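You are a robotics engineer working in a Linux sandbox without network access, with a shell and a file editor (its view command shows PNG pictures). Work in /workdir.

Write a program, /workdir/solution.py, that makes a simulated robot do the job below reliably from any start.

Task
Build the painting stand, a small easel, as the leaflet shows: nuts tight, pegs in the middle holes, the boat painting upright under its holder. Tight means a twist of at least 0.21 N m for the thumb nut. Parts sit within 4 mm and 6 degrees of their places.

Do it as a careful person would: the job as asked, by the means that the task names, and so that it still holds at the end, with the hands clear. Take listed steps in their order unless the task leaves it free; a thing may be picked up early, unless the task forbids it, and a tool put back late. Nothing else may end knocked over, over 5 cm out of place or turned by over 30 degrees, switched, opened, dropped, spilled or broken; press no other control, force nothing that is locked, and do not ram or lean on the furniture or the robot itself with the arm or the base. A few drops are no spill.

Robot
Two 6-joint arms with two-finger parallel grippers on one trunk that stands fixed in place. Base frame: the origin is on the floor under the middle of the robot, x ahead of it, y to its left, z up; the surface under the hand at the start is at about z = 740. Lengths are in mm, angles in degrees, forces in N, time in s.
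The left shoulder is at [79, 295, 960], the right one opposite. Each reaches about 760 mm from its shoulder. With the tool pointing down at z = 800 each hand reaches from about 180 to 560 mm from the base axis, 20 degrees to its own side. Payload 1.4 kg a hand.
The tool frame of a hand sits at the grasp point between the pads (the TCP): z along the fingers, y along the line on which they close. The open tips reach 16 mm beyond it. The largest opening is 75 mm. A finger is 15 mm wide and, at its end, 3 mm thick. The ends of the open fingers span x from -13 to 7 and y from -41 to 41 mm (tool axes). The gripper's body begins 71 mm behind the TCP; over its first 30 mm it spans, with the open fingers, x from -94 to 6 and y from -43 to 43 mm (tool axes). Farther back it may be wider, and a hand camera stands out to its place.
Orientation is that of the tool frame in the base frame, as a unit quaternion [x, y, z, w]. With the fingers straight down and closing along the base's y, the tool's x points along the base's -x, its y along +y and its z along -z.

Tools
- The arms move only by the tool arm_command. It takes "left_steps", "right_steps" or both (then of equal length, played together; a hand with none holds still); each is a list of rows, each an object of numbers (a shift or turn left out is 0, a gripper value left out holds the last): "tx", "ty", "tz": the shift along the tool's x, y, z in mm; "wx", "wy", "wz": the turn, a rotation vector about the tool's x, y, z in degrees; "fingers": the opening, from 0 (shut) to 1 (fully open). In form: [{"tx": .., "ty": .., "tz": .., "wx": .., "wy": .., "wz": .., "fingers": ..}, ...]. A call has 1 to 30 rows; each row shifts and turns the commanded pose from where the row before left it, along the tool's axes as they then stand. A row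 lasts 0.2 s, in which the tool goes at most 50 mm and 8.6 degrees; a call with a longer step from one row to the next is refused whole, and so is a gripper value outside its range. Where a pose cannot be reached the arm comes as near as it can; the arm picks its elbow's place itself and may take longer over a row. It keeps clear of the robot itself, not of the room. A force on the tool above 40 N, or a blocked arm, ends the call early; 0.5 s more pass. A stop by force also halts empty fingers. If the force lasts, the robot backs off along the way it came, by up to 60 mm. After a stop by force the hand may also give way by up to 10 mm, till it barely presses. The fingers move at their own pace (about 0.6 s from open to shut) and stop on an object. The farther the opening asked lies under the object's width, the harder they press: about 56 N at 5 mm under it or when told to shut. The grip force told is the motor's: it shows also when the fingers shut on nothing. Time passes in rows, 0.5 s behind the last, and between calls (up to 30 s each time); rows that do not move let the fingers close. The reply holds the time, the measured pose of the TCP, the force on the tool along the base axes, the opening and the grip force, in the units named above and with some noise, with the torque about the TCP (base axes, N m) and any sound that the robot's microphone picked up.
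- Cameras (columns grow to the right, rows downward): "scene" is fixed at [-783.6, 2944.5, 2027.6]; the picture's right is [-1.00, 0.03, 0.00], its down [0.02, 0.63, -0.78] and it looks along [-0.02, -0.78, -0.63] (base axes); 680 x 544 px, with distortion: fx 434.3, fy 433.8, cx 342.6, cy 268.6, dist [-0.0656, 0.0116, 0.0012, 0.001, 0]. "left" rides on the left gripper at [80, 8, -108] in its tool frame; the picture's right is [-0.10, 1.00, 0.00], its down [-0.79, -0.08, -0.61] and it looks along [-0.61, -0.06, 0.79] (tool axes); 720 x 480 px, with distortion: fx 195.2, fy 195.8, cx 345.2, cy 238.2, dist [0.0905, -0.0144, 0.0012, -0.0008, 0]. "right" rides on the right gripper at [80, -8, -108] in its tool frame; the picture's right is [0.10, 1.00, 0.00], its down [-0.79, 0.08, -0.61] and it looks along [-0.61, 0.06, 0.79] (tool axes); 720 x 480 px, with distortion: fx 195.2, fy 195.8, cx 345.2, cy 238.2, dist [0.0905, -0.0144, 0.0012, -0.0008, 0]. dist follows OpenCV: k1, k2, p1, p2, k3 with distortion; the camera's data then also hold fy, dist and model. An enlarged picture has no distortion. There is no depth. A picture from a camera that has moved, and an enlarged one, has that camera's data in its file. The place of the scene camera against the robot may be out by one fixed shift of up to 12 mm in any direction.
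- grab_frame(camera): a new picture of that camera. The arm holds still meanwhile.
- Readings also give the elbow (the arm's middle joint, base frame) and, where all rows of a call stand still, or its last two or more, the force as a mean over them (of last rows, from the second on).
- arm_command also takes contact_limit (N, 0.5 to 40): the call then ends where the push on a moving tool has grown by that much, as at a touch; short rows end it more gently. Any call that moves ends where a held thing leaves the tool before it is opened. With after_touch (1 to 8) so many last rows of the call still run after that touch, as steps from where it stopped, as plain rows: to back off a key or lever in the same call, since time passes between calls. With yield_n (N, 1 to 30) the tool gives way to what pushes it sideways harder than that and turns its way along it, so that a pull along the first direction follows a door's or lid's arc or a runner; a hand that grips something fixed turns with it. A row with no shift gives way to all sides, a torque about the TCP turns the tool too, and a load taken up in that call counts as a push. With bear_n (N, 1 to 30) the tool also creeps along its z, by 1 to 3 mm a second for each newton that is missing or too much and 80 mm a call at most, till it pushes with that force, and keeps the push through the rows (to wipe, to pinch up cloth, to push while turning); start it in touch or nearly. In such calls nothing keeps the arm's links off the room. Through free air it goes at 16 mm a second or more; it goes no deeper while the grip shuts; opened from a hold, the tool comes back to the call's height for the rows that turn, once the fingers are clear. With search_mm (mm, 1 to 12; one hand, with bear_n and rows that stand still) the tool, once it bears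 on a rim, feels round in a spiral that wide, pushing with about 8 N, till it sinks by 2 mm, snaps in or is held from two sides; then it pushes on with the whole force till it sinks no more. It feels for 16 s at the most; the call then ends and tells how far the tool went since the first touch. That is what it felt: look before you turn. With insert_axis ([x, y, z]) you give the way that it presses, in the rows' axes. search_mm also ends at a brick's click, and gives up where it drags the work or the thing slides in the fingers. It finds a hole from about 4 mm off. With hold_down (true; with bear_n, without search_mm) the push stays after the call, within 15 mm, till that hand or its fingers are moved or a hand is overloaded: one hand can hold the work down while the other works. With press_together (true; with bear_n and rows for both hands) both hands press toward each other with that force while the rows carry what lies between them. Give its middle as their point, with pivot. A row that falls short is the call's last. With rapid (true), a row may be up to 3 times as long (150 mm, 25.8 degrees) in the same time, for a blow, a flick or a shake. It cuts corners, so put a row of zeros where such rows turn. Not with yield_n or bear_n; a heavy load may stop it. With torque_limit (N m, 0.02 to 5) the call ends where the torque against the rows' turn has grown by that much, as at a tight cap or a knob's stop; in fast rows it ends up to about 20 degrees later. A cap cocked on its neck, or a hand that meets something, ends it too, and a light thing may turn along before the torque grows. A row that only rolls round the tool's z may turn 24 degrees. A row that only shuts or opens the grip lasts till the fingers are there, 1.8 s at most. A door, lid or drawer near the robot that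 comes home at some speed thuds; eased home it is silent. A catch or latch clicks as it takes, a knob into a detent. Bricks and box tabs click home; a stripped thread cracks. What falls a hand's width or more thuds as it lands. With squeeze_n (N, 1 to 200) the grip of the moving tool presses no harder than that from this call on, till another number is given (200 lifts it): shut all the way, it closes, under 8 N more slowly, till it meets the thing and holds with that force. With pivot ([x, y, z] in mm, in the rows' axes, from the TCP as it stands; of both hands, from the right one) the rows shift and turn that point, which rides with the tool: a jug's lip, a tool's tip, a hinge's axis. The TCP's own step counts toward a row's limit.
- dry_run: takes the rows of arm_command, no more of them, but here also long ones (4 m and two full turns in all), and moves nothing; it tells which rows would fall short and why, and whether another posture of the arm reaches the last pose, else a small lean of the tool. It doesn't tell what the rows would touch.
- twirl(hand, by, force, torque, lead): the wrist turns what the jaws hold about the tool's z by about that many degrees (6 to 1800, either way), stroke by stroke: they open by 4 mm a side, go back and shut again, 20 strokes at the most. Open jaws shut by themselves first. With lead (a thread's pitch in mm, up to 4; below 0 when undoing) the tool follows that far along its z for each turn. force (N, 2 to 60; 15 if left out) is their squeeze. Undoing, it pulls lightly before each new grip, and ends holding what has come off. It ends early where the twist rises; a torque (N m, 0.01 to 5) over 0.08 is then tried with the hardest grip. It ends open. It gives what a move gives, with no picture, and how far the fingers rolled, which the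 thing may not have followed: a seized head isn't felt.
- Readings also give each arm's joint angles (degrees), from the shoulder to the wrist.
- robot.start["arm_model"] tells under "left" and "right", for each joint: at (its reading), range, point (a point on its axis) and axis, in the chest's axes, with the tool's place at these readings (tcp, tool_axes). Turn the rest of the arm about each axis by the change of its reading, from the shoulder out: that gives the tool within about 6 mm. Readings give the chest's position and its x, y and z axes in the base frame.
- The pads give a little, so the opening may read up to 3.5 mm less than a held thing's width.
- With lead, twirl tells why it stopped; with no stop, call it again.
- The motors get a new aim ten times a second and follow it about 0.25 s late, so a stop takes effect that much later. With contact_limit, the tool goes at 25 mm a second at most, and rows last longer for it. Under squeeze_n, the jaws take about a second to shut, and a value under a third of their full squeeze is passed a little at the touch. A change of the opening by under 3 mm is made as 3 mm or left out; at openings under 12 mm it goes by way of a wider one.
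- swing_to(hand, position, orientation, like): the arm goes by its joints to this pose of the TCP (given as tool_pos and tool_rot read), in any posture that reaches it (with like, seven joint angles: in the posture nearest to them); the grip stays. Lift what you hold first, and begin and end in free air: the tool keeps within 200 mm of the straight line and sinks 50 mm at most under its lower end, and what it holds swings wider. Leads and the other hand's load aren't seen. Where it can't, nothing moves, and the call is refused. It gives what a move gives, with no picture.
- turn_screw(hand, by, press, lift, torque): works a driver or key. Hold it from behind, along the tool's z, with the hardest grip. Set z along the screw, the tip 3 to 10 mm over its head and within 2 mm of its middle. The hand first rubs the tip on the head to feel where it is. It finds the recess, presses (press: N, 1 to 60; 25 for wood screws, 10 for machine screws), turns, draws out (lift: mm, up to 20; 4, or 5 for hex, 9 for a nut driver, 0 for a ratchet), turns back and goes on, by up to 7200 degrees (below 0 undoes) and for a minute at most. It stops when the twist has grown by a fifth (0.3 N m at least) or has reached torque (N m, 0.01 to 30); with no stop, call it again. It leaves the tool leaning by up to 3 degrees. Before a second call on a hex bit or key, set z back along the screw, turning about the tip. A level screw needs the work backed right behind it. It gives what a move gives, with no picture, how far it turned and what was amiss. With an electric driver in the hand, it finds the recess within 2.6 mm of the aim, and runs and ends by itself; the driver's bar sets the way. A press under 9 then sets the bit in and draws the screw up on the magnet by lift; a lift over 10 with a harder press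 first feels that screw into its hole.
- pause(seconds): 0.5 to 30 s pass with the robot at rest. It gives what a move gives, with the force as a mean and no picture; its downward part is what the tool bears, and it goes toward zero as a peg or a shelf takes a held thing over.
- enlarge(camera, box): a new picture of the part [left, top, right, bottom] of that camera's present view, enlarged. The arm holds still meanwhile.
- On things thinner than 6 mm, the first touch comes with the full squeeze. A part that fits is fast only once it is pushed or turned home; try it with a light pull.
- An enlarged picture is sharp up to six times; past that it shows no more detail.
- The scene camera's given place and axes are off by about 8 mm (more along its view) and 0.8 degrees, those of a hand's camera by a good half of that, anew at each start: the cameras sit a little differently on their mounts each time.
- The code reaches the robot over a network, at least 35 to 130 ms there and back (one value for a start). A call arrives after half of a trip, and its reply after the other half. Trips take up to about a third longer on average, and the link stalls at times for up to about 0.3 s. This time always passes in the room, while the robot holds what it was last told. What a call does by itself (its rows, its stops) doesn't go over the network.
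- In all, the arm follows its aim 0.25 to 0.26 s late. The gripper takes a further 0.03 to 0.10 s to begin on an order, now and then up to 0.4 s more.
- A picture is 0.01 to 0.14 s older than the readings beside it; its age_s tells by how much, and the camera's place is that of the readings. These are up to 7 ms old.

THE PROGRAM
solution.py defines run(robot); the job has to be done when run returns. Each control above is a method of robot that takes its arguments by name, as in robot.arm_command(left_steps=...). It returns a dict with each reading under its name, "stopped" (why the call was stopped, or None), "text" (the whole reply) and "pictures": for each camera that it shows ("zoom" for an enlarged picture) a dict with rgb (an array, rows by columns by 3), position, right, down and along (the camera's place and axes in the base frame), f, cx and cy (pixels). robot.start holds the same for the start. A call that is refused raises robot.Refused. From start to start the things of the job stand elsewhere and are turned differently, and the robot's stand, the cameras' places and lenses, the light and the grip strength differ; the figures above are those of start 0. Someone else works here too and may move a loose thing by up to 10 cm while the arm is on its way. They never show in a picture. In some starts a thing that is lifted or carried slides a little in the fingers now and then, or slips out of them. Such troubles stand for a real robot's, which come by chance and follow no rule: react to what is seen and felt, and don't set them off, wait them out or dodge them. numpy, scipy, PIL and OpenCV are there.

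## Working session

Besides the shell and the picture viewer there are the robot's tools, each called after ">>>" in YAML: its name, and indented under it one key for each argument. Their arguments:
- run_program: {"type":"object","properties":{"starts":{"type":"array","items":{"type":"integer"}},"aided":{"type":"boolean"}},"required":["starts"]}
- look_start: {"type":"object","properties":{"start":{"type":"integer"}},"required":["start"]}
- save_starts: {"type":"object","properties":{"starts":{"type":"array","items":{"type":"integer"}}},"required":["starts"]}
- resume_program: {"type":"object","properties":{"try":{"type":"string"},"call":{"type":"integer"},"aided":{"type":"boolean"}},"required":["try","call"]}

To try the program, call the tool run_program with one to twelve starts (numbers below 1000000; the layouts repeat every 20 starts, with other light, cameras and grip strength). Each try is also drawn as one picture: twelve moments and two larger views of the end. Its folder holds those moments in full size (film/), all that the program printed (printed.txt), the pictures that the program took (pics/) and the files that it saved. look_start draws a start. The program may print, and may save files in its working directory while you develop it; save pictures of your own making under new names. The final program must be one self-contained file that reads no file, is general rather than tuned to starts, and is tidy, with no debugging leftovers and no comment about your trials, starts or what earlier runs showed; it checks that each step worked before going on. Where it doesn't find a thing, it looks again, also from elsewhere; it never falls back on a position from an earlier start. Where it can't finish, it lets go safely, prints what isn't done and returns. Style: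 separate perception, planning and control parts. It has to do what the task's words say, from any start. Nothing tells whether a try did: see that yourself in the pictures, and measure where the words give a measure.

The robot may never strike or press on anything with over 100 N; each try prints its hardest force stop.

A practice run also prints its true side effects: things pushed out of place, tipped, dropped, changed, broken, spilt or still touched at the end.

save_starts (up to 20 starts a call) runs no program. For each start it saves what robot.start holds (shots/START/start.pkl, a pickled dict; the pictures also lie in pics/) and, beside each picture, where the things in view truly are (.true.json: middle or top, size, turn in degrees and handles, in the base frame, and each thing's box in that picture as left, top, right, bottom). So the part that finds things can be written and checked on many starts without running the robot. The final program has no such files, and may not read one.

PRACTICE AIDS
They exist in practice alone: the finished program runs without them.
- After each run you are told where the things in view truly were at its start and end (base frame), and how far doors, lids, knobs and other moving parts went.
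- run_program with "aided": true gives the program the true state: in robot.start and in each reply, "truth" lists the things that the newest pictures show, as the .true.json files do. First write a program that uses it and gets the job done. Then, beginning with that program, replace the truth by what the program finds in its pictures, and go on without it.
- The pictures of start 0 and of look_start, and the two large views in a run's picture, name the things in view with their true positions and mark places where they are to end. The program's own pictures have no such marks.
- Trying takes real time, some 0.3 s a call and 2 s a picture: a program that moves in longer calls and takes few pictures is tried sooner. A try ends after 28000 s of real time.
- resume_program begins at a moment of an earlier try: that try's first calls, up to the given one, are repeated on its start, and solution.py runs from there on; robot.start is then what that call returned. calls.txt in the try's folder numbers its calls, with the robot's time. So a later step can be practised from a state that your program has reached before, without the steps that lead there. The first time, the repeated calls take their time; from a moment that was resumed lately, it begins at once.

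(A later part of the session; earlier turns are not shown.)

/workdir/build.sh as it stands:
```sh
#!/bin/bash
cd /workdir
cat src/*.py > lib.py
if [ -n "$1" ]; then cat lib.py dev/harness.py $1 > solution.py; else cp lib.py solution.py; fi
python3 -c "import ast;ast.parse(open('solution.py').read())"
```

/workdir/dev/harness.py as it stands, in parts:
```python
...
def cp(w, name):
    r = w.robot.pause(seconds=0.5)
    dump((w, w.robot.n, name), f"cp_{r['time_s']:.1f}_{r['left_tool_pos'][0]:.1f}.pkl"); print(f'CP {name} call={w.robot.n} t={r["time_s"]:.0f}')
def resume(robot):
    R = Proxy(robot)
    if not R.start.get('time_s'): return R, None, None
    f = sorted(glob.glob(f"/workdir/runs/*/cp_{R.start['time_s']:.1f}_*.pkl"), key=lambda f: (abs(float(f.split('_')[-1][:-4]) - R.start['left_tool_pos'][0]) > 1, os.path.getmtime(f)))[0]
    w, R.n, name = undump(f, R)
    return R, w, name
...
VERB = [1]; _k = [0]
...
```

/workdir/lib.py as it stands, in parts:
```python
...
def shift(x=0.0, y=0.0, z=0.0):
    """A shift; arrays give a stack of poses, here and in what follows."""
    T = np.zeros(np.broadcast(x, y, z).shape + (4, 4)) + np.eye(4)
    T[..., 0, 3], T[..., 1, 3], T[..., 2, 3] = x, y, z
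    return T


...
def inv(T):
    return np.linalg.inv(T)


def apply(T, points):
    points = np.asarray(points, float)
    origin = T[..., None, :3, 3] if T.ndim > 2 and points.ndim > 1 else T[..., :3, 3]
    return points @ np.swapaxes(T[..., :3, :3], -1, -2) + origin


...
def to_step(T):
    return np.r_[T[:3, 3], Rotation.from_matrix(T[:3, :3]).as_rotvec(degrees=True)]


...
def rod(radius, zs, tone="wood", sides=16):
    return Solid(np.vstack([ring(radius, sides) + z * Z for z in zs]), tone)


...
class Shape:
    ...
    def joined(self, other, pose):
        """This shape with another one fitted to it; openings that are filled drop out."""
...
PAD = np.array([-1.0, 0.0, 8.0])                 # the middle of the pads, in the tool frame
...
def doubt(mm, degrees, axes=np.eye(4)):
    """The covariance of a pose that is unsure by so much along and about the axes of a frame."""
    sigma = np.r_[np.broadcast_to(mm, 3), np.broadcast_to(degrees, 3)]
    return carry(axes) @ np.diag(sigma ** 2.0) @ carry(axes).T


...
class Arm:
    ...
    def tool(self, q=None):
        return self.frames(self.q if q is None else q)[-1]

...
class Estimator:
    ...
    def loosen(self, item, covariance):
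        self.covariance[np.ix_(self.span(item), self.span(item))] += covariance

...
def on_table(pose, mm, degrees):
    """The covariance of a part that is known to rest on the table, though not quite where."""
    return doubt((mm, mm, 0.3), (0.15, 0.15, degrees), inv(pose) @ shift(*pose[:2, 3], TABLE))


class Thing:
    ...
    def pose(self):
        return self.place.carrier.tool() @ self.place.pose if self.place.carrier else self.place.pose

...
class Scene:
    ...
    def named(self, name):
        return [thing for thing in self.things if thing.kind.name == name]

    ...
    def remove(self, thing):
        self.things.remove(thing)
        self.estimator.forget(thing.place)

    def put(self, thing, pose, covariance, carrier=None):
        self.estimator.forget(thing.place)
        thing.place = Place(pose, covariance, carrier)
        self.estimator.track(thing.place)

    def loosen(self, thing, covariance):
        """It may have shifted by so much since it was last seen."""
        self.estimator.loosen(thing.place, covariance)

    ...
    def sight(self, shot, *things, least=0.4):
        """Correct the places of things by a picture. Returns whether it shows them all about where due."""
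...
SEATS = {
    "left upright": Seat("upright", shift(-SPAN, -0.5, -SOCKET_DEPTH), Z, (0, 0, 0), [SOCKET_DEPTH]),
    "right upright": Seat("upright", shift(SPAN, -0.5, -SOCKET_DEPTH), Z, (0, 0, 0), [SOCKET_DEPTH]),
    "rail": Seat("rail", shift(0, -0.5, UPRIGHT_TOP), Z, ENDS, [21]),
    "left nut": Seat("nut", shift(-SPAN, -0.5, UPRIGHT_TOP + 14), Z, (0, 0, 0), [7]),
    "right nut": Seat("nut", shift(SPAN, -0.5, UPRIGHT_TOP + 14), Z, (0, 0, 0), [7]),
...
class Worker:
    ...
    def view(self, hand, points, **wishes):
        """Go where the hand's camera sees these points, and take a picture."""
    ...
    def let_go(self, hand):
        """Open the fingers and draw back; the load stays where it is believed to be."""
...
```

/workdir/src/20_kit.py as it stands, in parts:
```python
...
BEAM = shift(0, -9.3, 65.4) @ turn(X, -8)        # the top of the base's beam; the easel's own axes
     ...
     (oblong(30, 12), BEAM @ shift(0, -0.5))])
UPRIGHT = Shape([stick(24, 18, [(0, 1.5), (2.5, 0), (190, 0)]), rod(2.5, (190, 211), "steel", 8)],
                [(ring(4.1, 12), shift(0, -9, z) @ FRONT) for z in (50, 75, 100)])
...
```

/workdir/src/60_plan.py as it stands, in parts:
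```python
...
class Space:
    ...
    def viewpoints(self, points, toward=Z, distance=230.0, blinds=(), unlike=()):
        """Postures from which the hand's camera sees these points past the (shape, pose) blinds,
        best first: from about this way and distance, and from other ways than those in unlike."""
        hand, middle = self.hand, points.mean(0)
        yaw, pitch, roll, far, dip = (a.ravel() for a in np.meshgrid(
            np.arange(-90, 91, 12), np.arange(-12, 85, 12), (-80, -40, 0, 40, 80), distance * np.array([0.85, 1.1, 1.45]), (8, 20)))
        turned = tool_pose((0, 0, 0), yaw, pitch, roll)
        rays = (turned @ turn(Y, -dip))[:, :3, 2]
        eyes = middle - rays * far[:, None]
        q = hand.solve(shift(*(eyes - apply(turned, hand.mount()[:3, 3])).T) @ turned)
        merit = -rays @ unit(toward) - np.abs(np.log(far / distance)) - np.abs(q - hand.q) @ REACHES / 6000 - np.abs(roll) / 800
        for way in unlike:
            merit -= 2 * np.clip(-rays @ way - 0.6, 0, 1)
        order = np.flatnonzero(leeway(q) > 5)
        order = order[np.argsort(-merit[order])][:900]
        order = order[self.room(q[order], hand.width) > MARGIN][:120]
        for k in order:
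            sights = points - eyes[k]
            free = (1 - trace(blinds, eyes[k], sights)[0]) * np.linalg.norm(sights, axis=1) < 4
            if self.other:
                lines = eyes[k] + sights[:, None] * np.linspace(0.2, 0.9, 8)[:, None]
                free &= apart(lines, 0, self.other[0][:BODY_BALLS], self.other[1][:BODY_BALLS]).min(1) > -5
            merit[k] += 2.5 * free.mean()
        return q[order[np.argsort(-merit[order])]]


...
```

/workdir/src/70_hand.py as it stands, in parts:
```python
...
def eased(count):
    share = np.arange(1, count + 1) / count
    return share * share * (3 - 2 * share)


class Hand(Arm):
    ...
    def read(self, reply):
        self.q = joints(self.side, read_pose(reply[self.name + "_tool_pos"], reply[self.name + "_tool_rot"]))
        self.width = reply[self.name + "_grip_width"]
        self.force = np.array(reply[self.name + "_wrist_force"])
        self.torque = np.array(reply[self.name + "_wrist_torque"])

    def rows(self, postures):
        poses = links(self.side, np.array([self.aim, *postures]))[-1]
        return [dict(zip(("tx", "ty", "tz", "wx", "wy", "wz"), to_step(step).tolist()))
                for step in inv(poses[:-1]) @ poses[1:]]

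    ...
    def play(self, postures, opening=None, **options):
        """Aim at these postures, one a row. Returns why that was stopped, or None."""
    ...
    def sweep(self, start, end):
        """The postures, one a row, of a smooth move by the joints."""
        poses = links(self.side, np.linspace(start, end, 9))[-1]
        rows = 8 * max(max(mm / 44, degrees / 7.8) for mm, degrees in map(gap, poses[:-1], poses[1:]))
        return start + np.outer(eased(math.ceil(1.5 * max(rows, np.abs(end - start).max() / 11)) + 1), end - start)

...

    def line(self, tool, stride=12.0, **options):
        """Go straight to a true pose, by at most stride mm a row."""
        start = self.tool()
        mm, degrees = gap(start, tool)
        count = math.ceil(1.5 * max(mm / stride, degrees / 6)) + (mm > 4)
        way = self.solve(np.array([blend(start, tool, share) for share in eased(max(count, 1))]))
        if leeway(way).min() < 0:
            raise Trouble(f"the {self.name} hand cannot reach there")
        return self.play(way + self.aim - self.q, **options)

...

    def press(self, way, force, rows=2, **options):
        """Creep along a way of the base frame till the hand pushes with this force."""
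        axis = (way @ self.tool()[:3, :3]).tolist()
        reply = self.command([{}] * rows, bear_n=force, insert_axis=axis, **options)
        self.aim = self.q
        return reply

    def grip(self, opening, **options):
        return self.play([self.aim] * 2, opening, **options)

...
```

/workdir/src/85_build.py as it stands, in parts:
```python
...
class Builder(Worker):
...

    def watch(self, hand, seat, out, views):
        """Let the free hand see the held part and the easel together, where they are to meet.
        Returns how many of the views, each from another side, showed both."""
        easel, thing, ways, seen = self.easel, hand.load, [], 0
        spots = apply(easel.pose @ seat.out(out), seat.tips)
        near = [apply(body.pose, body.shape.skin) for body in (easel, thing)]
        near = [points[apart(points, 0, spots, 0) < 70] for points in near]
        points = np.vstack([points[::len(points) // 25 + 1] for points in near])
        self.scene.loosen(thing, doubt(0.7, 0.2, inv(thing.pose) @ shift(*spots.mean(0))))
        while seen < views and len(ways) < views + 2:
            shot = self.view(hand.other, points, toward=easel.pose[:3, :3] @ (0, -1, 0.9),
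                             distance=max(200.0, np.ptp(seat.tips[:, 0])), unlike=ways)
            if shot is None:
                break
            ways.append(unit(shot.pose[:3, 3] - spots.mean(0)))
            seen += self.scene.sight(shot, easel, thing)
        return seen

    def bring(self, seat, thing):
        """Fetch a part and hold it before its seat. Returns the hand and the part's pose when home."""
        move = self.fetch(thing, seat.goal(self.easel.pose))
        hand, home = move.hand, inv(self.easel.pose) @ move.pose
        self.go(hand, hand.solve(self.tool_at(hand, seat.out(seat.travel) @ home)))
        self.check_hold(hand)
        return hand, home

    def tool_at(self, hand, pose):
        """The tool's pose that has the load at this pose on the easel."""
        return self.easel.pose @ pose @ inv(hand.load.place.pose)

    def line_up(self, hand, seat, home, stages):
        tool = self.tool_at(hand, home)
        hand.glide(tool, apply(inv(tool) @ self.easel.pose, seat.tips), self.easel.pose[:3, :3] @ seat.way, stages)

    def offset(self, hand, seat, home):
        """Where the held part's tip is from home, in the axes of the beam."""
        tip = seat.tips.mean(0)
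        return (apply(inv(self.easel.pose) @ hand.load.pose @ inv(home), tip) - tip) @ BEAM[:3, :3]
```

```bash
cd /workdir && python3 - <<'E'
s=open('/workdir/src/20_kit.py').read()
s=s.replace('rod(2.5, (190, 211), "steel", 8)','rod(2.9, (190, 211), "steel", 12)')
open('/workdir/src/20_kit.py','w').write(s)
s=open('/workdir/src/60_plan.py').read()
s=s.replace("merit -= 2 * np.clip(-rays @ way - 0.6, 0, 1)","merit -= 5 * np.clip(-rays @ way - 0.72, 0, 1)")
open('/workdir/src/60_plan.py','w').write(s)
s=open('/workdir/src/70_hand.py').read()
s=s.replace('''        self.force = np.array(reply[self.name + "_wrist_force"])
''','''        self.force = np.array(reply.get(self.name + "_mean force", reply[self.name + "_wrist_force"]))
''')
s=s.replace('''    def line(self, tool, stride=12.0, **options):
        """Go straight to a true pose, by at most stride mm a row."""''','''    def line(self, tool, stride=12.0, rest=0, **options):
        """Go straight to a true pose, by at most stride mm a row, and rest there for some rows."""''')
s=s.replace("for share in eased(max(count, 1))]))","for share in [*eased(max(count, 1)), *[1] * rest]]))")
a=s.index('    def press('); b=s.index('    def grip(')
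s=s[:a]+'''    def relax(self):
        """Stop pushing on whatever is touched."""
        lead = self.aim - self.q
        self.play(self.sweep(self.aim, self.aim - lead + np.clip(lead, -0.3, 0.3)))

'''+s[b:]
open('/workdir/src/70_hand.py','w').write(s)
s=open('/workdir/src/85_build.py').read()
s=s.replace("easel, thing, ways, seen = self.easel, hand.load, [], 0","easel, thing, ways, seen = self.easel, hand.load, [self.way(seat)], 0").replace("len(ways) < views + 2","len(ways) < views + 3")
s=s.replace("self.easel.pose[:3, :3] @ seat.way, stages)","self.way(seat), stages)")
s=s.replace('''    def watch(''','''    def way(self, seat):
        return self.easel.pose[:3, :3] @ seat.way

    def watch(''')
s+='''
    def out(self, hand, seat, home):
        """How far the held part is still out of its seat."""
        return self.offset(hand, seat, home) @ BEAM[:3, :3].T @ seat.way

    def slide_in(self, hand, seat, home, until, force):
        """Push the part in by short steps, setting it straight anew at each one, till it is only
        this far out or bears this force. Returns how far out it is."""
        step, idle, out = 3.5, 0, self.out(hand, seat, home)
        while out > until + 0.7 and idle < 12:
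            ahead = [out - depth for depth in (*seat.depths, 0) if depth < out + 5]
            step = min(step, max(min(ahead, default=0) - 2, 3.5), max(out - until, 2))
            hand.line(self.tool_at(hand, seat.out(out - step) @ home), rest=2 * (idle > 0))
            before, out = out, self.out(hand, seat, home)
            print('   ',self.offset(hand,seat,home),hand.force) if VERB[0]>1 else 0
            went = before - out > 0.45 * step
            if idle and not went and hand.force @ self.way(seat) > force:
                break
            step, idle = (min(1.6 * step, 14), 0) if went else (3.5, idle + 1)
        return out

    def check(self, seat, thing, home):
        """Look at a part that was let go; if it sits in its place, it is one with the easel from now on."""
        easel = self.easel
        self.scene.put(thing, easel.pose @ home, doubt(2.5, 2, shift(*thing.shape.middle)))
        self.scene.loosen(easel, on_table(easel.pose, 1.5, 0.7))
        hand = min(self.hands, key=lambda hand: np.linalg.norm(apply(hand.tool(), PAD) - thing.middle))
        shot = self.view(hand, thing.corners, toward=easel.pose[:3, :3] @ (0, -1, 0.6), distance=max(210.0, thing.shape.size.max()))
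        seen = self.scene.sight(shot, easel, thing)
        middle = shift(*thing.shape.middle)
        print('result', seen, to_step(inv(easel.pose @ home @ middle) @ thing.pose @ middle))
        self.scene.remove(thing)
        easel.shape = easel.shape.joined(thing.shape, home)
'''
open('/workdir/src/85_build.py','w').write(s)
E
cat > dev/t6.py <<'E'
def run(robot):
    R,w,name=resume(robot)
    names=['hover','right upright','rail']
    for nm in names[names.index(name)+1:]:
        seat=SEATS[nm]; d=seat.depths[0]
        if nm=='right upright': hand,home=w.hands[0],w.home
        else:
            VERB[0]=2
            hand,home=w.bring(seat,w.scene.named(seat.kind.name)[0])
            w.line_up(hand,seat,home,(d+10,))
            w.watch(hand,seat,d+5,2)
            w.line_up(hand,seat,home,(d+6,d+3))
        print('out',w.slide_in(hand,seat,home,-5,12),hand.force)
        hand.relax(); print(w.offset(hand,seat,home),hand.force)
        t=w.let_go(hand); w.check(seat,t,home)
        cp(w,nm)
E
./build.sh dev/t6.py
```

```text
(no output)
```

>>> resume_program:
  try: "runs/019_start4"
  call: 110

```text
start 4: the program crashed; ended at 208 s after 0 calls; force stops 0; side effects: easel post0 is still touched; picture: runs/020_start4/film.png
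truly, at the start (base frame, mm): easel base middle [406.0, 44.0, 775.0], turned 98.0 degrees; easel upright middle [278.0, 350.0, 749.0], turned 1.0 degrees; ledge peg middle [298.0, -162.0, 758.0], turned -87.0 degrees; easel upright middle [323.0, 343.0, 749.0], turned 2.0 degrees; ledge peg middle [301.0, -223.0, 758.0], turned -87.0 degrees; easel mast middle [204.0, 387.0, 746.0], turned 3.0 degrees; cross rail middle [375.0, 340.0, 747.0], turned -92.0 degrees; canvas ledge middle [460.0, 343.0, 755.0], turned -93.0 degrees; canvas holder middle [256.0, -371.0, 751.0], turned 89.0 degrees; boat painting middle [498.0, -240.0, 836.0], turned -101.0 degrees; thumb nut middle [218.0, 152.0, 747.0], turned -11.0 degrees; thumb nut middle [401.0, -287.0, 747.0], turned -65.0 degrees; peg rest middle [295.0, -192.0, 749.0], turned -87.0 degrees; slotted rest middle [498.0, -240.0, 755.0], turned -101.0 degrees; leaflet middle [690.0, 331.0, 873.0], turned -81.0 degrees
truly, at the end (base frame, mm): easel base middle [412.0, 23.0, 775.0], turned -100.0 degrees; easel upright middle [398.0, -78.0, 917.0], turned 79.0 degrees; ledge peg middle [298.0, -162.0, 758.0], turned -87.0 degrees; easel upright middle [428.0, 122.0, 871.0], turned 80.0 degrees; ledge peg middle [301.0, -223.0, 758.0], turned -87.0 degrees; easel mast middle [204.0, 387.0, 746.0], turned 3.0 degrees; cross rail middle [375.0, 340.0, 747.0], turned -92.0 degrees; canvas ledge middle [460.0, 343.0, 755.0], turned -93.0 degrees; canvas holder middle [256.0, -371.0, 751.0], turned 89.0 degrees; boat painting middle [498.0, -240.0, 836.0], turned -101.0 degrees; thumb nut middle [218.0, 152.0, 747.0], turned -11.0 degrees; thumb nut middle [401.0, -287.0, 747.0], turned -65.0 degrees; peg rest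 middle [295.0, -192.0, 749.0], turned -87.0 degrees; slotted rest middle [498.0, -240.0, 755.0], turned -101.0 degrees
Traceback (most recent call last):
  File "solution.py", line 1858, in run
    R,w,name=resume(robot)
             ~~~~~~^^^^^^^
  File "solution.py", line 1810, in resume
    f = sorted(glob.glob(f"/workdir/runs/*/cp_{R.start['time_s']:.1f}_*.pkl"), key=lambda f: (abs(float(f.split('_')[-1][:-4]) - R.start['left_tool_pos'][0]) > 1, os.path.getmtime(f)))[0]
        ~~~~~~~~~~~~~~~~~~~~~~~~~~~~~~~~~~~~~~~~~~~~~~~~~~~~~~~~~~~~~~~~~~~~~~~~~~~~~~~~~~~~~~~~~~~~~~~~~~~~~~~~~~~~~~~~~~~~~~~~~~~~~~~~~~~~~~~~~~~~~~~~~~~~~~~~~~~~~~~~~~~~~~~~~~~~~~~~^^^
IndexError: list index out of range
```

```bash
cd /workdir && ls && ls src dev runs | head -100 && wc -l src/* && cat build.sh && cat dev/harness.py && cat dev/t6.py
```

```text
build.sh
dev
lib.py
mont.py
pics
runs
shots
solution.py
src
start0
tl.py
v
dev:
bp.py
cal1.py
cal2.py
cal3.py
cal4.py
d0.py
d1.py
d2.py
d3.py
f1.py
harness.py
k.py
kin0.py
m1.py
m2.py
m3.py
m4.py
m5.py
meas_base.py
meas_base2.py
reach1.py
sim.py
t1.py
t2.py
t3.py
t4.py
t5.py
t6.py
t7.py
util.py

runs:
002_start1
003_start1
004_start3
005_start1
006_start3
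007_start3
008_start3
009_start14
010_start3
011_start20
012_start21
012_start22
012_start24
012_start25
012_start27
012_start28
012_start29
012_start30
012_start33
012_start34
012_start35
012_start37
013_start4
014_start4
015_start4
016_start4
017_start4
018_start4
019_start4
020_start4

src:
10_geometry.py
20_kit.py
30_arm.py
40_view.py
42_fit.py
44_estimate.py
46_find.py
50_scene.py
60_plan.py
62_grasp.py
64_steps.py
66_spots.py
70_hand.py
80_skills.py
85_build.py
  181 src/10_geometry.py
   88 src/20_kit.py
   86 src/30_arm.py
  133 src/40_view.py
   94 src/42_fit.py
  173 src/44_estimate.py
  116 src/46_find.py
  194 src/50_scene.py
  138 src/60_plan.py
  128 src/62_grasp.py
   38 src/64_steps.py
   40 src/66_spots.py
  132 src/70_hand.py
  146 src/80_skills.py
   85 src/85_build.py
 1772 total
#!/bin/bash
cd /workdir
cat src/*.py > lib.py
if [ -n "$1" ]; then cat lib.py dev/harness.py $1 > solution.py; else cp lib.py solution.py; fi
python3 -c "import ast;ast.parse(open('solution.py').read())"


# ---------------------------------------------------------------- dev harness
import pickle, glob, time, os, io
np.set_printoptions(precision=1, suppress=True, linewidth=170)
_G = globals()
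class Proxy:
    def __init__(s, robot):
        s._r, s.n, s.start, s.Refused, s.t, s.truth, s.last = robot, 0, robot.start, robot.Refused, robot.start.get('time_s'), None, None
    def __getattr__(s, name):
        def call(**k):
            s.n += 1
            r = getattr(s._r, name)(**k); s.last = r
            s.t = r.get('time_s', s.t)
            if r.get('truth'): s.truth = r['truth']
            if r.get('stopped'): print(f'  [{s.n}] stopped:', str(r['stopped'])[:160])
            return r
        return call
def _ids():
    d = {id(v): ('g', k) for k, v in _G.items() if (isinstance(v, type) and v.__module__ == Proxy.__module__) or isinstance(v, Shape)}
    d.update({id(v): ('k', k) for k, v in KINDS.items()}); d.update({id(v): ('s', k) for k, v in SEATS.items()})
    return d
def dump(obj, f):
    ids = _ids()
    class P(pickle.Pickler):
        def persistent_id(s, o): return ('r', 0) if type(o) is Proxy else ids.get(id(o))
    with open(f, 'wb') as h: P(h).dump(obj)
def undump(f, robot=None):
    class U(pickle.Unpickler):
        def persistent_load(s, p): return robot if p[0] == 'r' else {'g': _G, 'k': KINDS, 's': SEATS}[p[0]][p[1]]
    with open(f, 'rb') as h: return U(h).load()
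def cp(w, name):
    r = w.robot.pause(seconds=0.5)
    dump((w, w.robot.n, name), f"cp_{r['time_s']:.1f}_{r['left_tool_pos'][0]:.1f}.pkl"); print(f'CP {name} call={w.robot.n} t={r["time_s"]:.0f}')
def resume(robot):
    R = Proxy(robot)
    if not R.start.get('time_s'): return R, None, None
    f = sorted(glob.glob(f"/workdir/runs/*/cp_{R.start['time_s']:.1f}_*.pkl"), key=lambda f: (abs(float(f.split('_')[-1][:-4]) - R.start['left_tool_pos'][0]) > 1, os.path.getmtime(f)))[0]
    w, R.n, name = undump(f, R)
    return R, w, name
def overlay(shot, items, f):
    im = np.ascontiguousarray(shot.rgb[..., ::-1]).copy()
    for (shape, pose, others), c in zip(items, ((0, 255, 0), (255, 0, 255), (255, 255, 0))):
        o = Outline(shot, shape, pose, others)
        for p, t in zip(o.pixels, o.along):
            cv2.line(im, tuple(((p - t * 1.2) * 16).astype(int)), tuple(((p + t * 1.2) * 16).astype(int)), c, 1, cv2.LINE_AA, 4)
    cv2.imwrite(f, im)
VERB = [1]; _k = [0]
_fit = Scene.fit; _sight = Scene.sight; _upd = Estimator.update; LOG = []
def _f(s, shot, thing):
    f = _fit(s, shot, thing); _fs.append((thing, thing.place.pose_in(shot), f)); return f
_fs = []; _sur = [0]
def _u(e, shot, fits):
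    _sur[0] = _upd(e, shot, fits); return _sur[0]
def _s(s, shot, *things, **k):
    _fs.clear(); _sur[0] = -1; shot.refresh(); cam = shot.pose; ok = _sight(s, shot, *things, **k)
    if VERB[0]:
        _k[0] += 1; o = f"  s{_k[0]} {shot.arm.name[0]}"; items = []
        for thing, before, f in _fs:
            d = to_step(inv(before @ shift(*thing.shape.middle)) @ f.pose @ shift(*thing.shape.middle))
            o += f" {thing.kind.name}{'*' if thing.place.carrier else ''} {f.found:.2f}/{f.count} {d}"
            items.append((thing.shape, shot.pose @ inv(cam) @ f.pose, shot.grippers + [(o.shape, o.place.pose_in(shot)) for o in s.things if o is not thing]))
        print(o, f'x{_sur[0]:.0f}', '' if ok else 'NO'); overlay(shot, items, f's{_k[0]}.jpg')
    return ok
Scene.fit, Scene.sight, Estimator.update = _f, _s, _u
_agree = Chart.score
def _sc(s, *a):
    v = _agree(s, *a)
    if VERB[0] and v < 0.75: print(f'  colours {v:.2f}')
    return v
Chart.score = _sc
def quiet(fn):
    def f(*a, **k):
        v = VERB[0]; VERB[0] = 0
        try: return fn(*a, **k)
        finally: VERB[0] = v
    return f
Worker.survey = quiet(Worker.survey)
_take = Worker.take
def _t(w, thing, move):
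    T = thing.pose @ move.tool
    print(f'take {thing.kind.name} {move.hand.name} m={move.merit:.1f} last={move.last} at {T[:3,3]} z={(T[:3,2]*10)} w={move.width}')
    _take(w, thing, move); print('  width', move.hand.width)
Worker.take = _t
def run(robot):
    R,w,name=resume(robot)
    names=['hover','right upright','rail']
    for nm in names[names.index(name)+1:]:
        seat=SEATS[nm]; d=seat.depths[0]
        if nm=='right upright': hand,home=w.hands[0],w.home
        else:
            VERB[0]=2
            hand,home=w.bring(seat,w.scene.named(seat.kind.name)[0])
            w.line_up(hand,seat,home,(d+10,))
            w.watch(hand,seat,d+5,2)
            w.line_up(hand,seat,home,(d+6,d+3))
        print('out',w.slide_in(hand,seat,home,-5,12),hand.force)
        hand.relax(); print(w.offset(hand,seat,home),hand.force)
        t=w.let_go(hand); w.check(seat,t,home)
        cp(w,nm)
```

```bash
cd /workdir && ls runs/019_start4/ runs/018_start4 | head -80; tail -5 runs/019_start4/calls.txt; cat src/10_geometry.py src/20_kit.py
```

```text
runs/018_start4:
calls.txt
cp_141.7_264.6.pkl
cp_232.6_269.6.pkl
cp_79.6_412.6.pkl
film
film.png
pics
printed.txt
s1.jpg
s10.jpg
s11.jpg
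s12.jpg
s13.jpg
s14.jpg
s15.jpg
s16.jpg
s17.jpg
s18.jpg
s19.jpg
s2.jpg
s3.jpg
s4.jpg
s5.jpg
s6.jpg
s7.jpg
s8.jpg
s9.jpg
solution.py

runs/019_start4/:
calls.txt
cp_207.6_382.8.pkl
film
film.png
pics
printed.txt
push.pkl
s1.jpg
s2.jpg
s3.jpg
s4.jpg
s5.jpg
s6.jpg
s7.jpg
s8.jpg
solution.py
131 223.8 s arm_command
132 224.5 s arm_command
133 225.3 s arm_command
134 226.1 s arm_command
135 226.2 s enlarge
import functools
import itertools
import math

import cv2
import numpy as np
from scipy import ndimage
from scipy.linalg import block_diag
from scipy.sparse.csgraph import dijkstra
from scipy.spatial import ConvexHull
from scipy.spatial.transform import Rotation

# =============================================================================
# Geometry: poses are 4 x 4 matrices, lengths are in mm and angles in degrees
# =============================================================================

X, Y, Z = np.eye(3)


def unit(v):
    return np.asarray(v, float) / np.linalg.norm(v)


def cross_matrix(v):
    return np.array([[0, -v[2], v[1]], [v[2], 0, -v[0]], [-v[1], v[0], 0]])


def shift(x=0.0, y=0.0, z=0.0):
    """A shift; arrays give a stack of poses, here and in what follows."""
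    T = np.zeros(np.broadcast(x, y, z).shape + (4, 4)) + np.eye(4)
    T[..., 0, 3], T[..., 1, 3], T[..., 2, 3] = x, y, z
    return T


def turn(axis, degrees):
    K = np.zeros((4, 4))
    K[:3, :3] = cross_matrix(unit(axis))
    angle = np.radians(degrees)[..., None, None]
    return np.eye(4) + np.sin(angle) * K + (1 - np.cos(angle)) * (K @ K)


def frame(x, z, origin=(0, 0, 0)):
    """The pose with this z axis and an x axis as near to x as can be."""
    T = shift(*origin)
    T[:3, 2] = unit(z)
    T[:3, 1] = unit(np.cross(z, x))
    T[:3, 0] = np.cross(T[:3, 1], T[:3, 2])
    return T


def inv(T):
    return np.linalg.inv(T)


def apply(T, points):
    points = np.asarray(points, float)
    origin = T[..., None, :3, 3] if T.ndim > 2 and points.ndim > 1 else T[..., :3, 3]
    return points @ np.swapaxes(T[..., :3, :3], -1, -2) + origin


def about(T, motion):
    """A motion that is given in the axes of the frame T, told in those of its parent."""
    return T @ motion @ inv(T)


def from_step(step):
    """The pose of six numbers: a shift and a rotation vector."""
    T = shift(*step[:3])
    T[:3, :3] = cv2.Rodrigues(np.radians(np.asarray(step[3:], float)))[0]
    return T


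def to_step(T):
    return np.r_[T[:3, 3], Rotation.from_matrix(T[:3, :3]).as_rotvec(degrees=True)]


def gap(A, B):
    """How far two poses are apart: (mm, degrees)."""
    step = to_step(inv(A) @ B)
    return np.linalg.norm(step[:3]), np.linalg.norm(step[3:])


def blend(A, B, share):
    return A @ from_step(to_step(inv(A) @ B) * share)


def heading(v):
    return math.degrees(math.atan2(v[1], v[0]))


def wrap(angle, period=360):
    return (angle + period / 2) % period - period / 2


class Solid:
    """A convex body of one colour, given by its corners."""

    def __init__(self, corners, tone="wood"):
        self.corners = np.asarray(corners, float)
        self.tone = tone
        planes = []
        for plane in ConvexHull(self.corners).equations:
            if not any(np.abs(plane - other).max() < 1e-4 for other in planes):
                planes.append(plane)
        self.planes = np.array(planes)
        on = np.abs(self.corners @ self.planes[:, :3].T + self.planes[:, 3]) < 1e-3
        self.edges = []
        for i, j in itertools.combinations(range(len(planes)), 2):
            ends = self.corners[on[:, i] & on[:, j]]
            if len(ends) == 2:
                self.edges.append([ends[0], ends[1], planes[i][:3], planes[j][:3]])


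def box(xs, ys, zs, tone="wood", at=np.eye(4)):
    return Solid(apply(at, list(itertools.product(xs, ys, zs))), tone)


def ring(radius, sides=16):
    angles = np.arange(sides) * 2 * np.pi / sides
    return np.c_[np.cos(angles), np.sin(angles), np.zeros(sides)] * radius


def rod(radius, zs, tone="wood", sides=16):
    return Solid(np.vstack([ring(radius, sides) + z * Z for z in zs]), tone)


def oblong(width, depth):
    return np.array([[-1, -1, 0], [1, -1, 0], [1, 1, 0], [-1, 1, 0]]) * [width / 2, depth / 2, 0]


class Shape:
    """A part: solids, and openings given as (outline, pose of the face with z outward)."""

    def __init__(self, solids, openings=()):
        self.solids, self.openings = solids, list(openings)
        edges = [edge for solid in solids for edge in solid.edges]
        self.first_opening = len(edges)
        for outline, face in openings:
            loop = apply(face, outline)
            edges += [[a, b, face[:3, 2], face[:3, 2]] for a, b in zip(loop, np.roll(loop, -1, 0))]
        self.edges = np.array(edges)
        self.planes = np.vstack([solid.planes for solid in solids])
        self.first_planes = np.cumsum([0] + [len(solid.planes) for solid in solids[:-1]])
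        self.corners = np.vstack([solid.corners for solid in solids])
        self.size = np.ptp(self.corners, axis=0)
        self.middle = self.corners.min(0) + self.size / 2
        along = np.vstack([np.linspace(a, b, int(np.linalg.norm(b - a) / 12) + 2) for a, b, _, _ in edges])
        self.skin = along[np.unique(np.round(along / 6), axis=0, return_index=True)[1]]
        inner = self.middle + np.array(list(itertools.product(*(np.arange(-(h // 50), h // 50 + 1) * 25 for h in self.size))))
        self.points = np.vstack([along[np.unique(np.round(along / 11), axis=0, return_index=True)[1]],
                                 inner[self.distance(inner) < 0]])

    def distance(self, points, reach=100.0):
        """About how far these points lie outside (negative: inside); rough beyond reach."""
        distance = np.linalg.norm(np.maximum(np.abs(points - self.middle) - self.size / 2, 0), axis=-1)
        near = distance < reach
        beyond = points[near] @ self.planes[:, :3].T + self.planes[:, 3]
        beyond = np.maximum.reduceat(beyond, self.first_planes, axis=1).min(1)
        distance[near] = np.where(distance[near] > 0, np.maximum(beyond, distance[near]), beyond)
        return distance

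    def cast(self, eye, rays):
        """Where rays from the eye first meet the shape: (share of the ray, solid, normal)."""
        slope = rays @ self.planes[:, :3].T
        slope[np.abs(slope) < 1e-9] = 1e-9
        cross = -(self.planes[:, :3] @ eye + self.planes[:, 3]) / slope
        entries = np.where(slope < 0, cross, -np.inf)
        enter = np.maximum.reduceat(entries, self.first_planes, axis=1)
        leave = np.minimum.reduceat(np.where(slope > 0, cross, np.inf), self.first_planes, axis=1)
        enter[(enter > leave) | (enter < 0)] = np.inf
        share = enter.min(1)
        face = (entries == share[:, None]).argmax(1)
        return share, enter.argmin(1), self.planes[face, :3]

    def joined(self, other, pose):
        """This shape with another one fitted to it; openings that are filled drop out."""
        solids = self.solids + [Solid(apply(pose, solid.corners), solid.tone) for solid in other.solids]
        openings = self.openings + [(outline, pose @ face) for outline, face in other.openings]
        whole = Shape(solids)
        return Shape(solids, [(outline, face) for outline, face in openings
                              if whole.distance(apply(face, [(0, 0, 2)]))[0] > 0])


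# =============================================================================
# The kit. A part's x is the easel's width, its -y the front and its z is up.
# =============================================================================

TABLE = 740.0
BEAM = shift(0, -9.3, 65.4) @ turn(X, -8)        # the top of the base's beam; the easel's own axes
FRONT = turn(X, 90)                              # a face that looks to the front
DOWN = turn(Y, 180)
SPAN, SOCKET_DEPTH = 100.0, 40.0


def stick(width, depth, levels):
    """A bar along z; levels are (z, how much narrower it is there on each side)."""
    return Solid(np.vstack([oblong(width - 2 * less, depth - 2 * less) + z * Z for z, less in levels]))


def both(solid):
    return [solid, Solid(solid.corners * (-1, 1, 1), solid.tone)]


BASE = Shape(
    [*both(box((85, 115), (-110, 110), (3, 19.7))),
     box((-85, 85), (-102.9, -75.2), (6, 16.8), "dark"), box((-85, 85), (70.2, 100.5), (5.1, 16.4)),
     box((-125, 125), (-20.2, 20.2), (-51.5, 0), at=BEAM)],
    [(oblong(24, 18), BEAM @ shift(-SPAN, -0.5)), (oblong(24, 18), BEAM @ shift(SPAN, -0.5)),
     (oblong(30, 12), BEAM @ shift(0, -0.5))])
UPRIGHT = Shape([stick(24, 18, [(0, 1.5), (2.5, 0), (190, 0)]), rod(2.9, (190, 211), "steel", 12)],
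                [(ring(4.1, 12), shift(0, -9, z) @ FRONT) for z in (50, 75, 100)])
RAIL = Shape([box((-118, 118), (-12, 12), (0, 14))],
             [(ring(3.2, 12), shift(x, 0, 14)) for x in (-SPAN, SPAN)] + [(oblong(30.5, 13.6), shift(z=14))])
NUT = Shape([rod(14, (4, 14), "brass", 20), rod(8, (0, 4), "brass", 12)], [(ring(3, 12), shift(z=14))])
MAST = Shape([stick(30, 12, [(0, 3), (6, 0), (304, 0), (310, 3)])])
PEG = Shape([rod(10, (0, 11.6)), rod(6.1, (11.6, 58)), rod(4.1, (58, 75), sides=12)])
LEDGE = Shape([box((-125, 125), (-22, 22), (8, 20)), box((-125, 125), (-22, -17), (20, 29), "dark"),
               box((-125, 125), (-5.8, -1), (20, 23.7)),
               *both(box((81.7, 92.8), (-21, 14.7), (0, 8))), *both(box((107.5, 119), (-21, 14.7), (0, 8)))])
PAINTING = Shape([box((-65, 65), (-8, 8), (0, 180), "canvas")])
HOLDER = Shape([box((-28, 28), (-26, 26), (7, 22.6)), box((-28, 28), (-26, -21), (0, 7), "dark"),
                box((-28, 28), (21, 26), (0, 7))], [(oblong(31, 12.6), shift(0, 11, 22.6))])
PEG_REST = Shape([box((-50, 50), (-18, 18), (0, 11.5), "dark"),
                  *(rib for x in (21.4, 36.6) for rib in both(box((x, x + 3), (-18, 18), (11.5, 17.8), "dark")))])
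PAINTING_REST = Shape([box((-50, 50), (-40, 40), (0, 5.5), "dark"),
                       *(box((-50, 50), (9.5 * s, 20.5 * s), (5.5, 30), "dark") for s in (-1, 1))])
LEAFLET = Shape([Solid([(x, y, z) for x in (-210, 210) for y, z in ((-96, 0), (38, 265), (96, 0))], "paper")])

LYING = turn(X, -90)                             # the length along y, the front up
ROUND = [turn(Z, angle) for angle in range(0, 360, 30)]
RACKED = [shift(x, -32.3, 18) @ LYING for x in (-30.5, 30.5)]


class Kind:
    """A sort of part: its shape, the turns in which it can rest on the table, the poses that bring
    it onto itself, and the height of the rest on which it comes, if any."""

    def __init__(self, name, shape, turns=(np.eye(4),), alike=(np.eye(4),), raised=0.0):
        self.name, self.shape, self.alike, self.raised = name, shape, list(alike), raised
        self.rests = []
        for turned in turns:
            corners = apply(turned, shape.corners)
            self.rests.append(shift(*-(corners.min(0) + np.ptp(corners, axis=0) * (0.5, 0.5, 0))) @ turned)
        self.rests[0] = shift(z=raised) @ self.rests[0]

    def period(self, rest):
        """After what turn on the table it looks the same again."""
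        turns = [about(rest, same) for same in self.alike]
        return min(round(heading(T[:3, 0])) % 360 or 360 for T in turns if T[2, 2] > 0.99)


def lying(*rolls):
    return [LYING @ turn(Z, roll) for roll in rolls]


KINDS = {kind.name: kind for kind in (
    Kind("base", BASE),
    Kind("leaflet", LEAFLET),
    Kind("painting", PAINTING, raised=6),
    Kind("painting rest", PAINTING_REST, alike=ROUND[::6]),
    Kind("mast", MAST, lying(0, 90), [a @ b for a in ROUND[::6] for b in (np.eye(4), shift(z=310) @ DOWN)]),
    Kind("ledge", LEDGE, [turn(X, angle) for angle in (0, 90, -90, 170)]),
    Kind("rail", RAIL, [turn(X, 0), turn(X, 90)], ROUND[::6]),
    Kind("upright", UPRIGHT, lying(0, 180, 90, -90)),
    Kind("holder", HOLDER, [turn(X, 0), DOWN, turn(X, 90), turn(X, -90), turn(Y, 90), turn(Y, -90)]),
    Kind("peg rack", PEG_REST.joined(PEG, RACKED[0]).joined(PEG, RACKED[1])),
    Kind("peg rest", PEG_REST, alike=ROUND[::6]),
    Kind("peg", PEG, [LYING, turn(X, -95.3)], ROUND, raised=8),
    Kind("nut", NUT, [turn(X, 0), DOWN], ROUND))}
```

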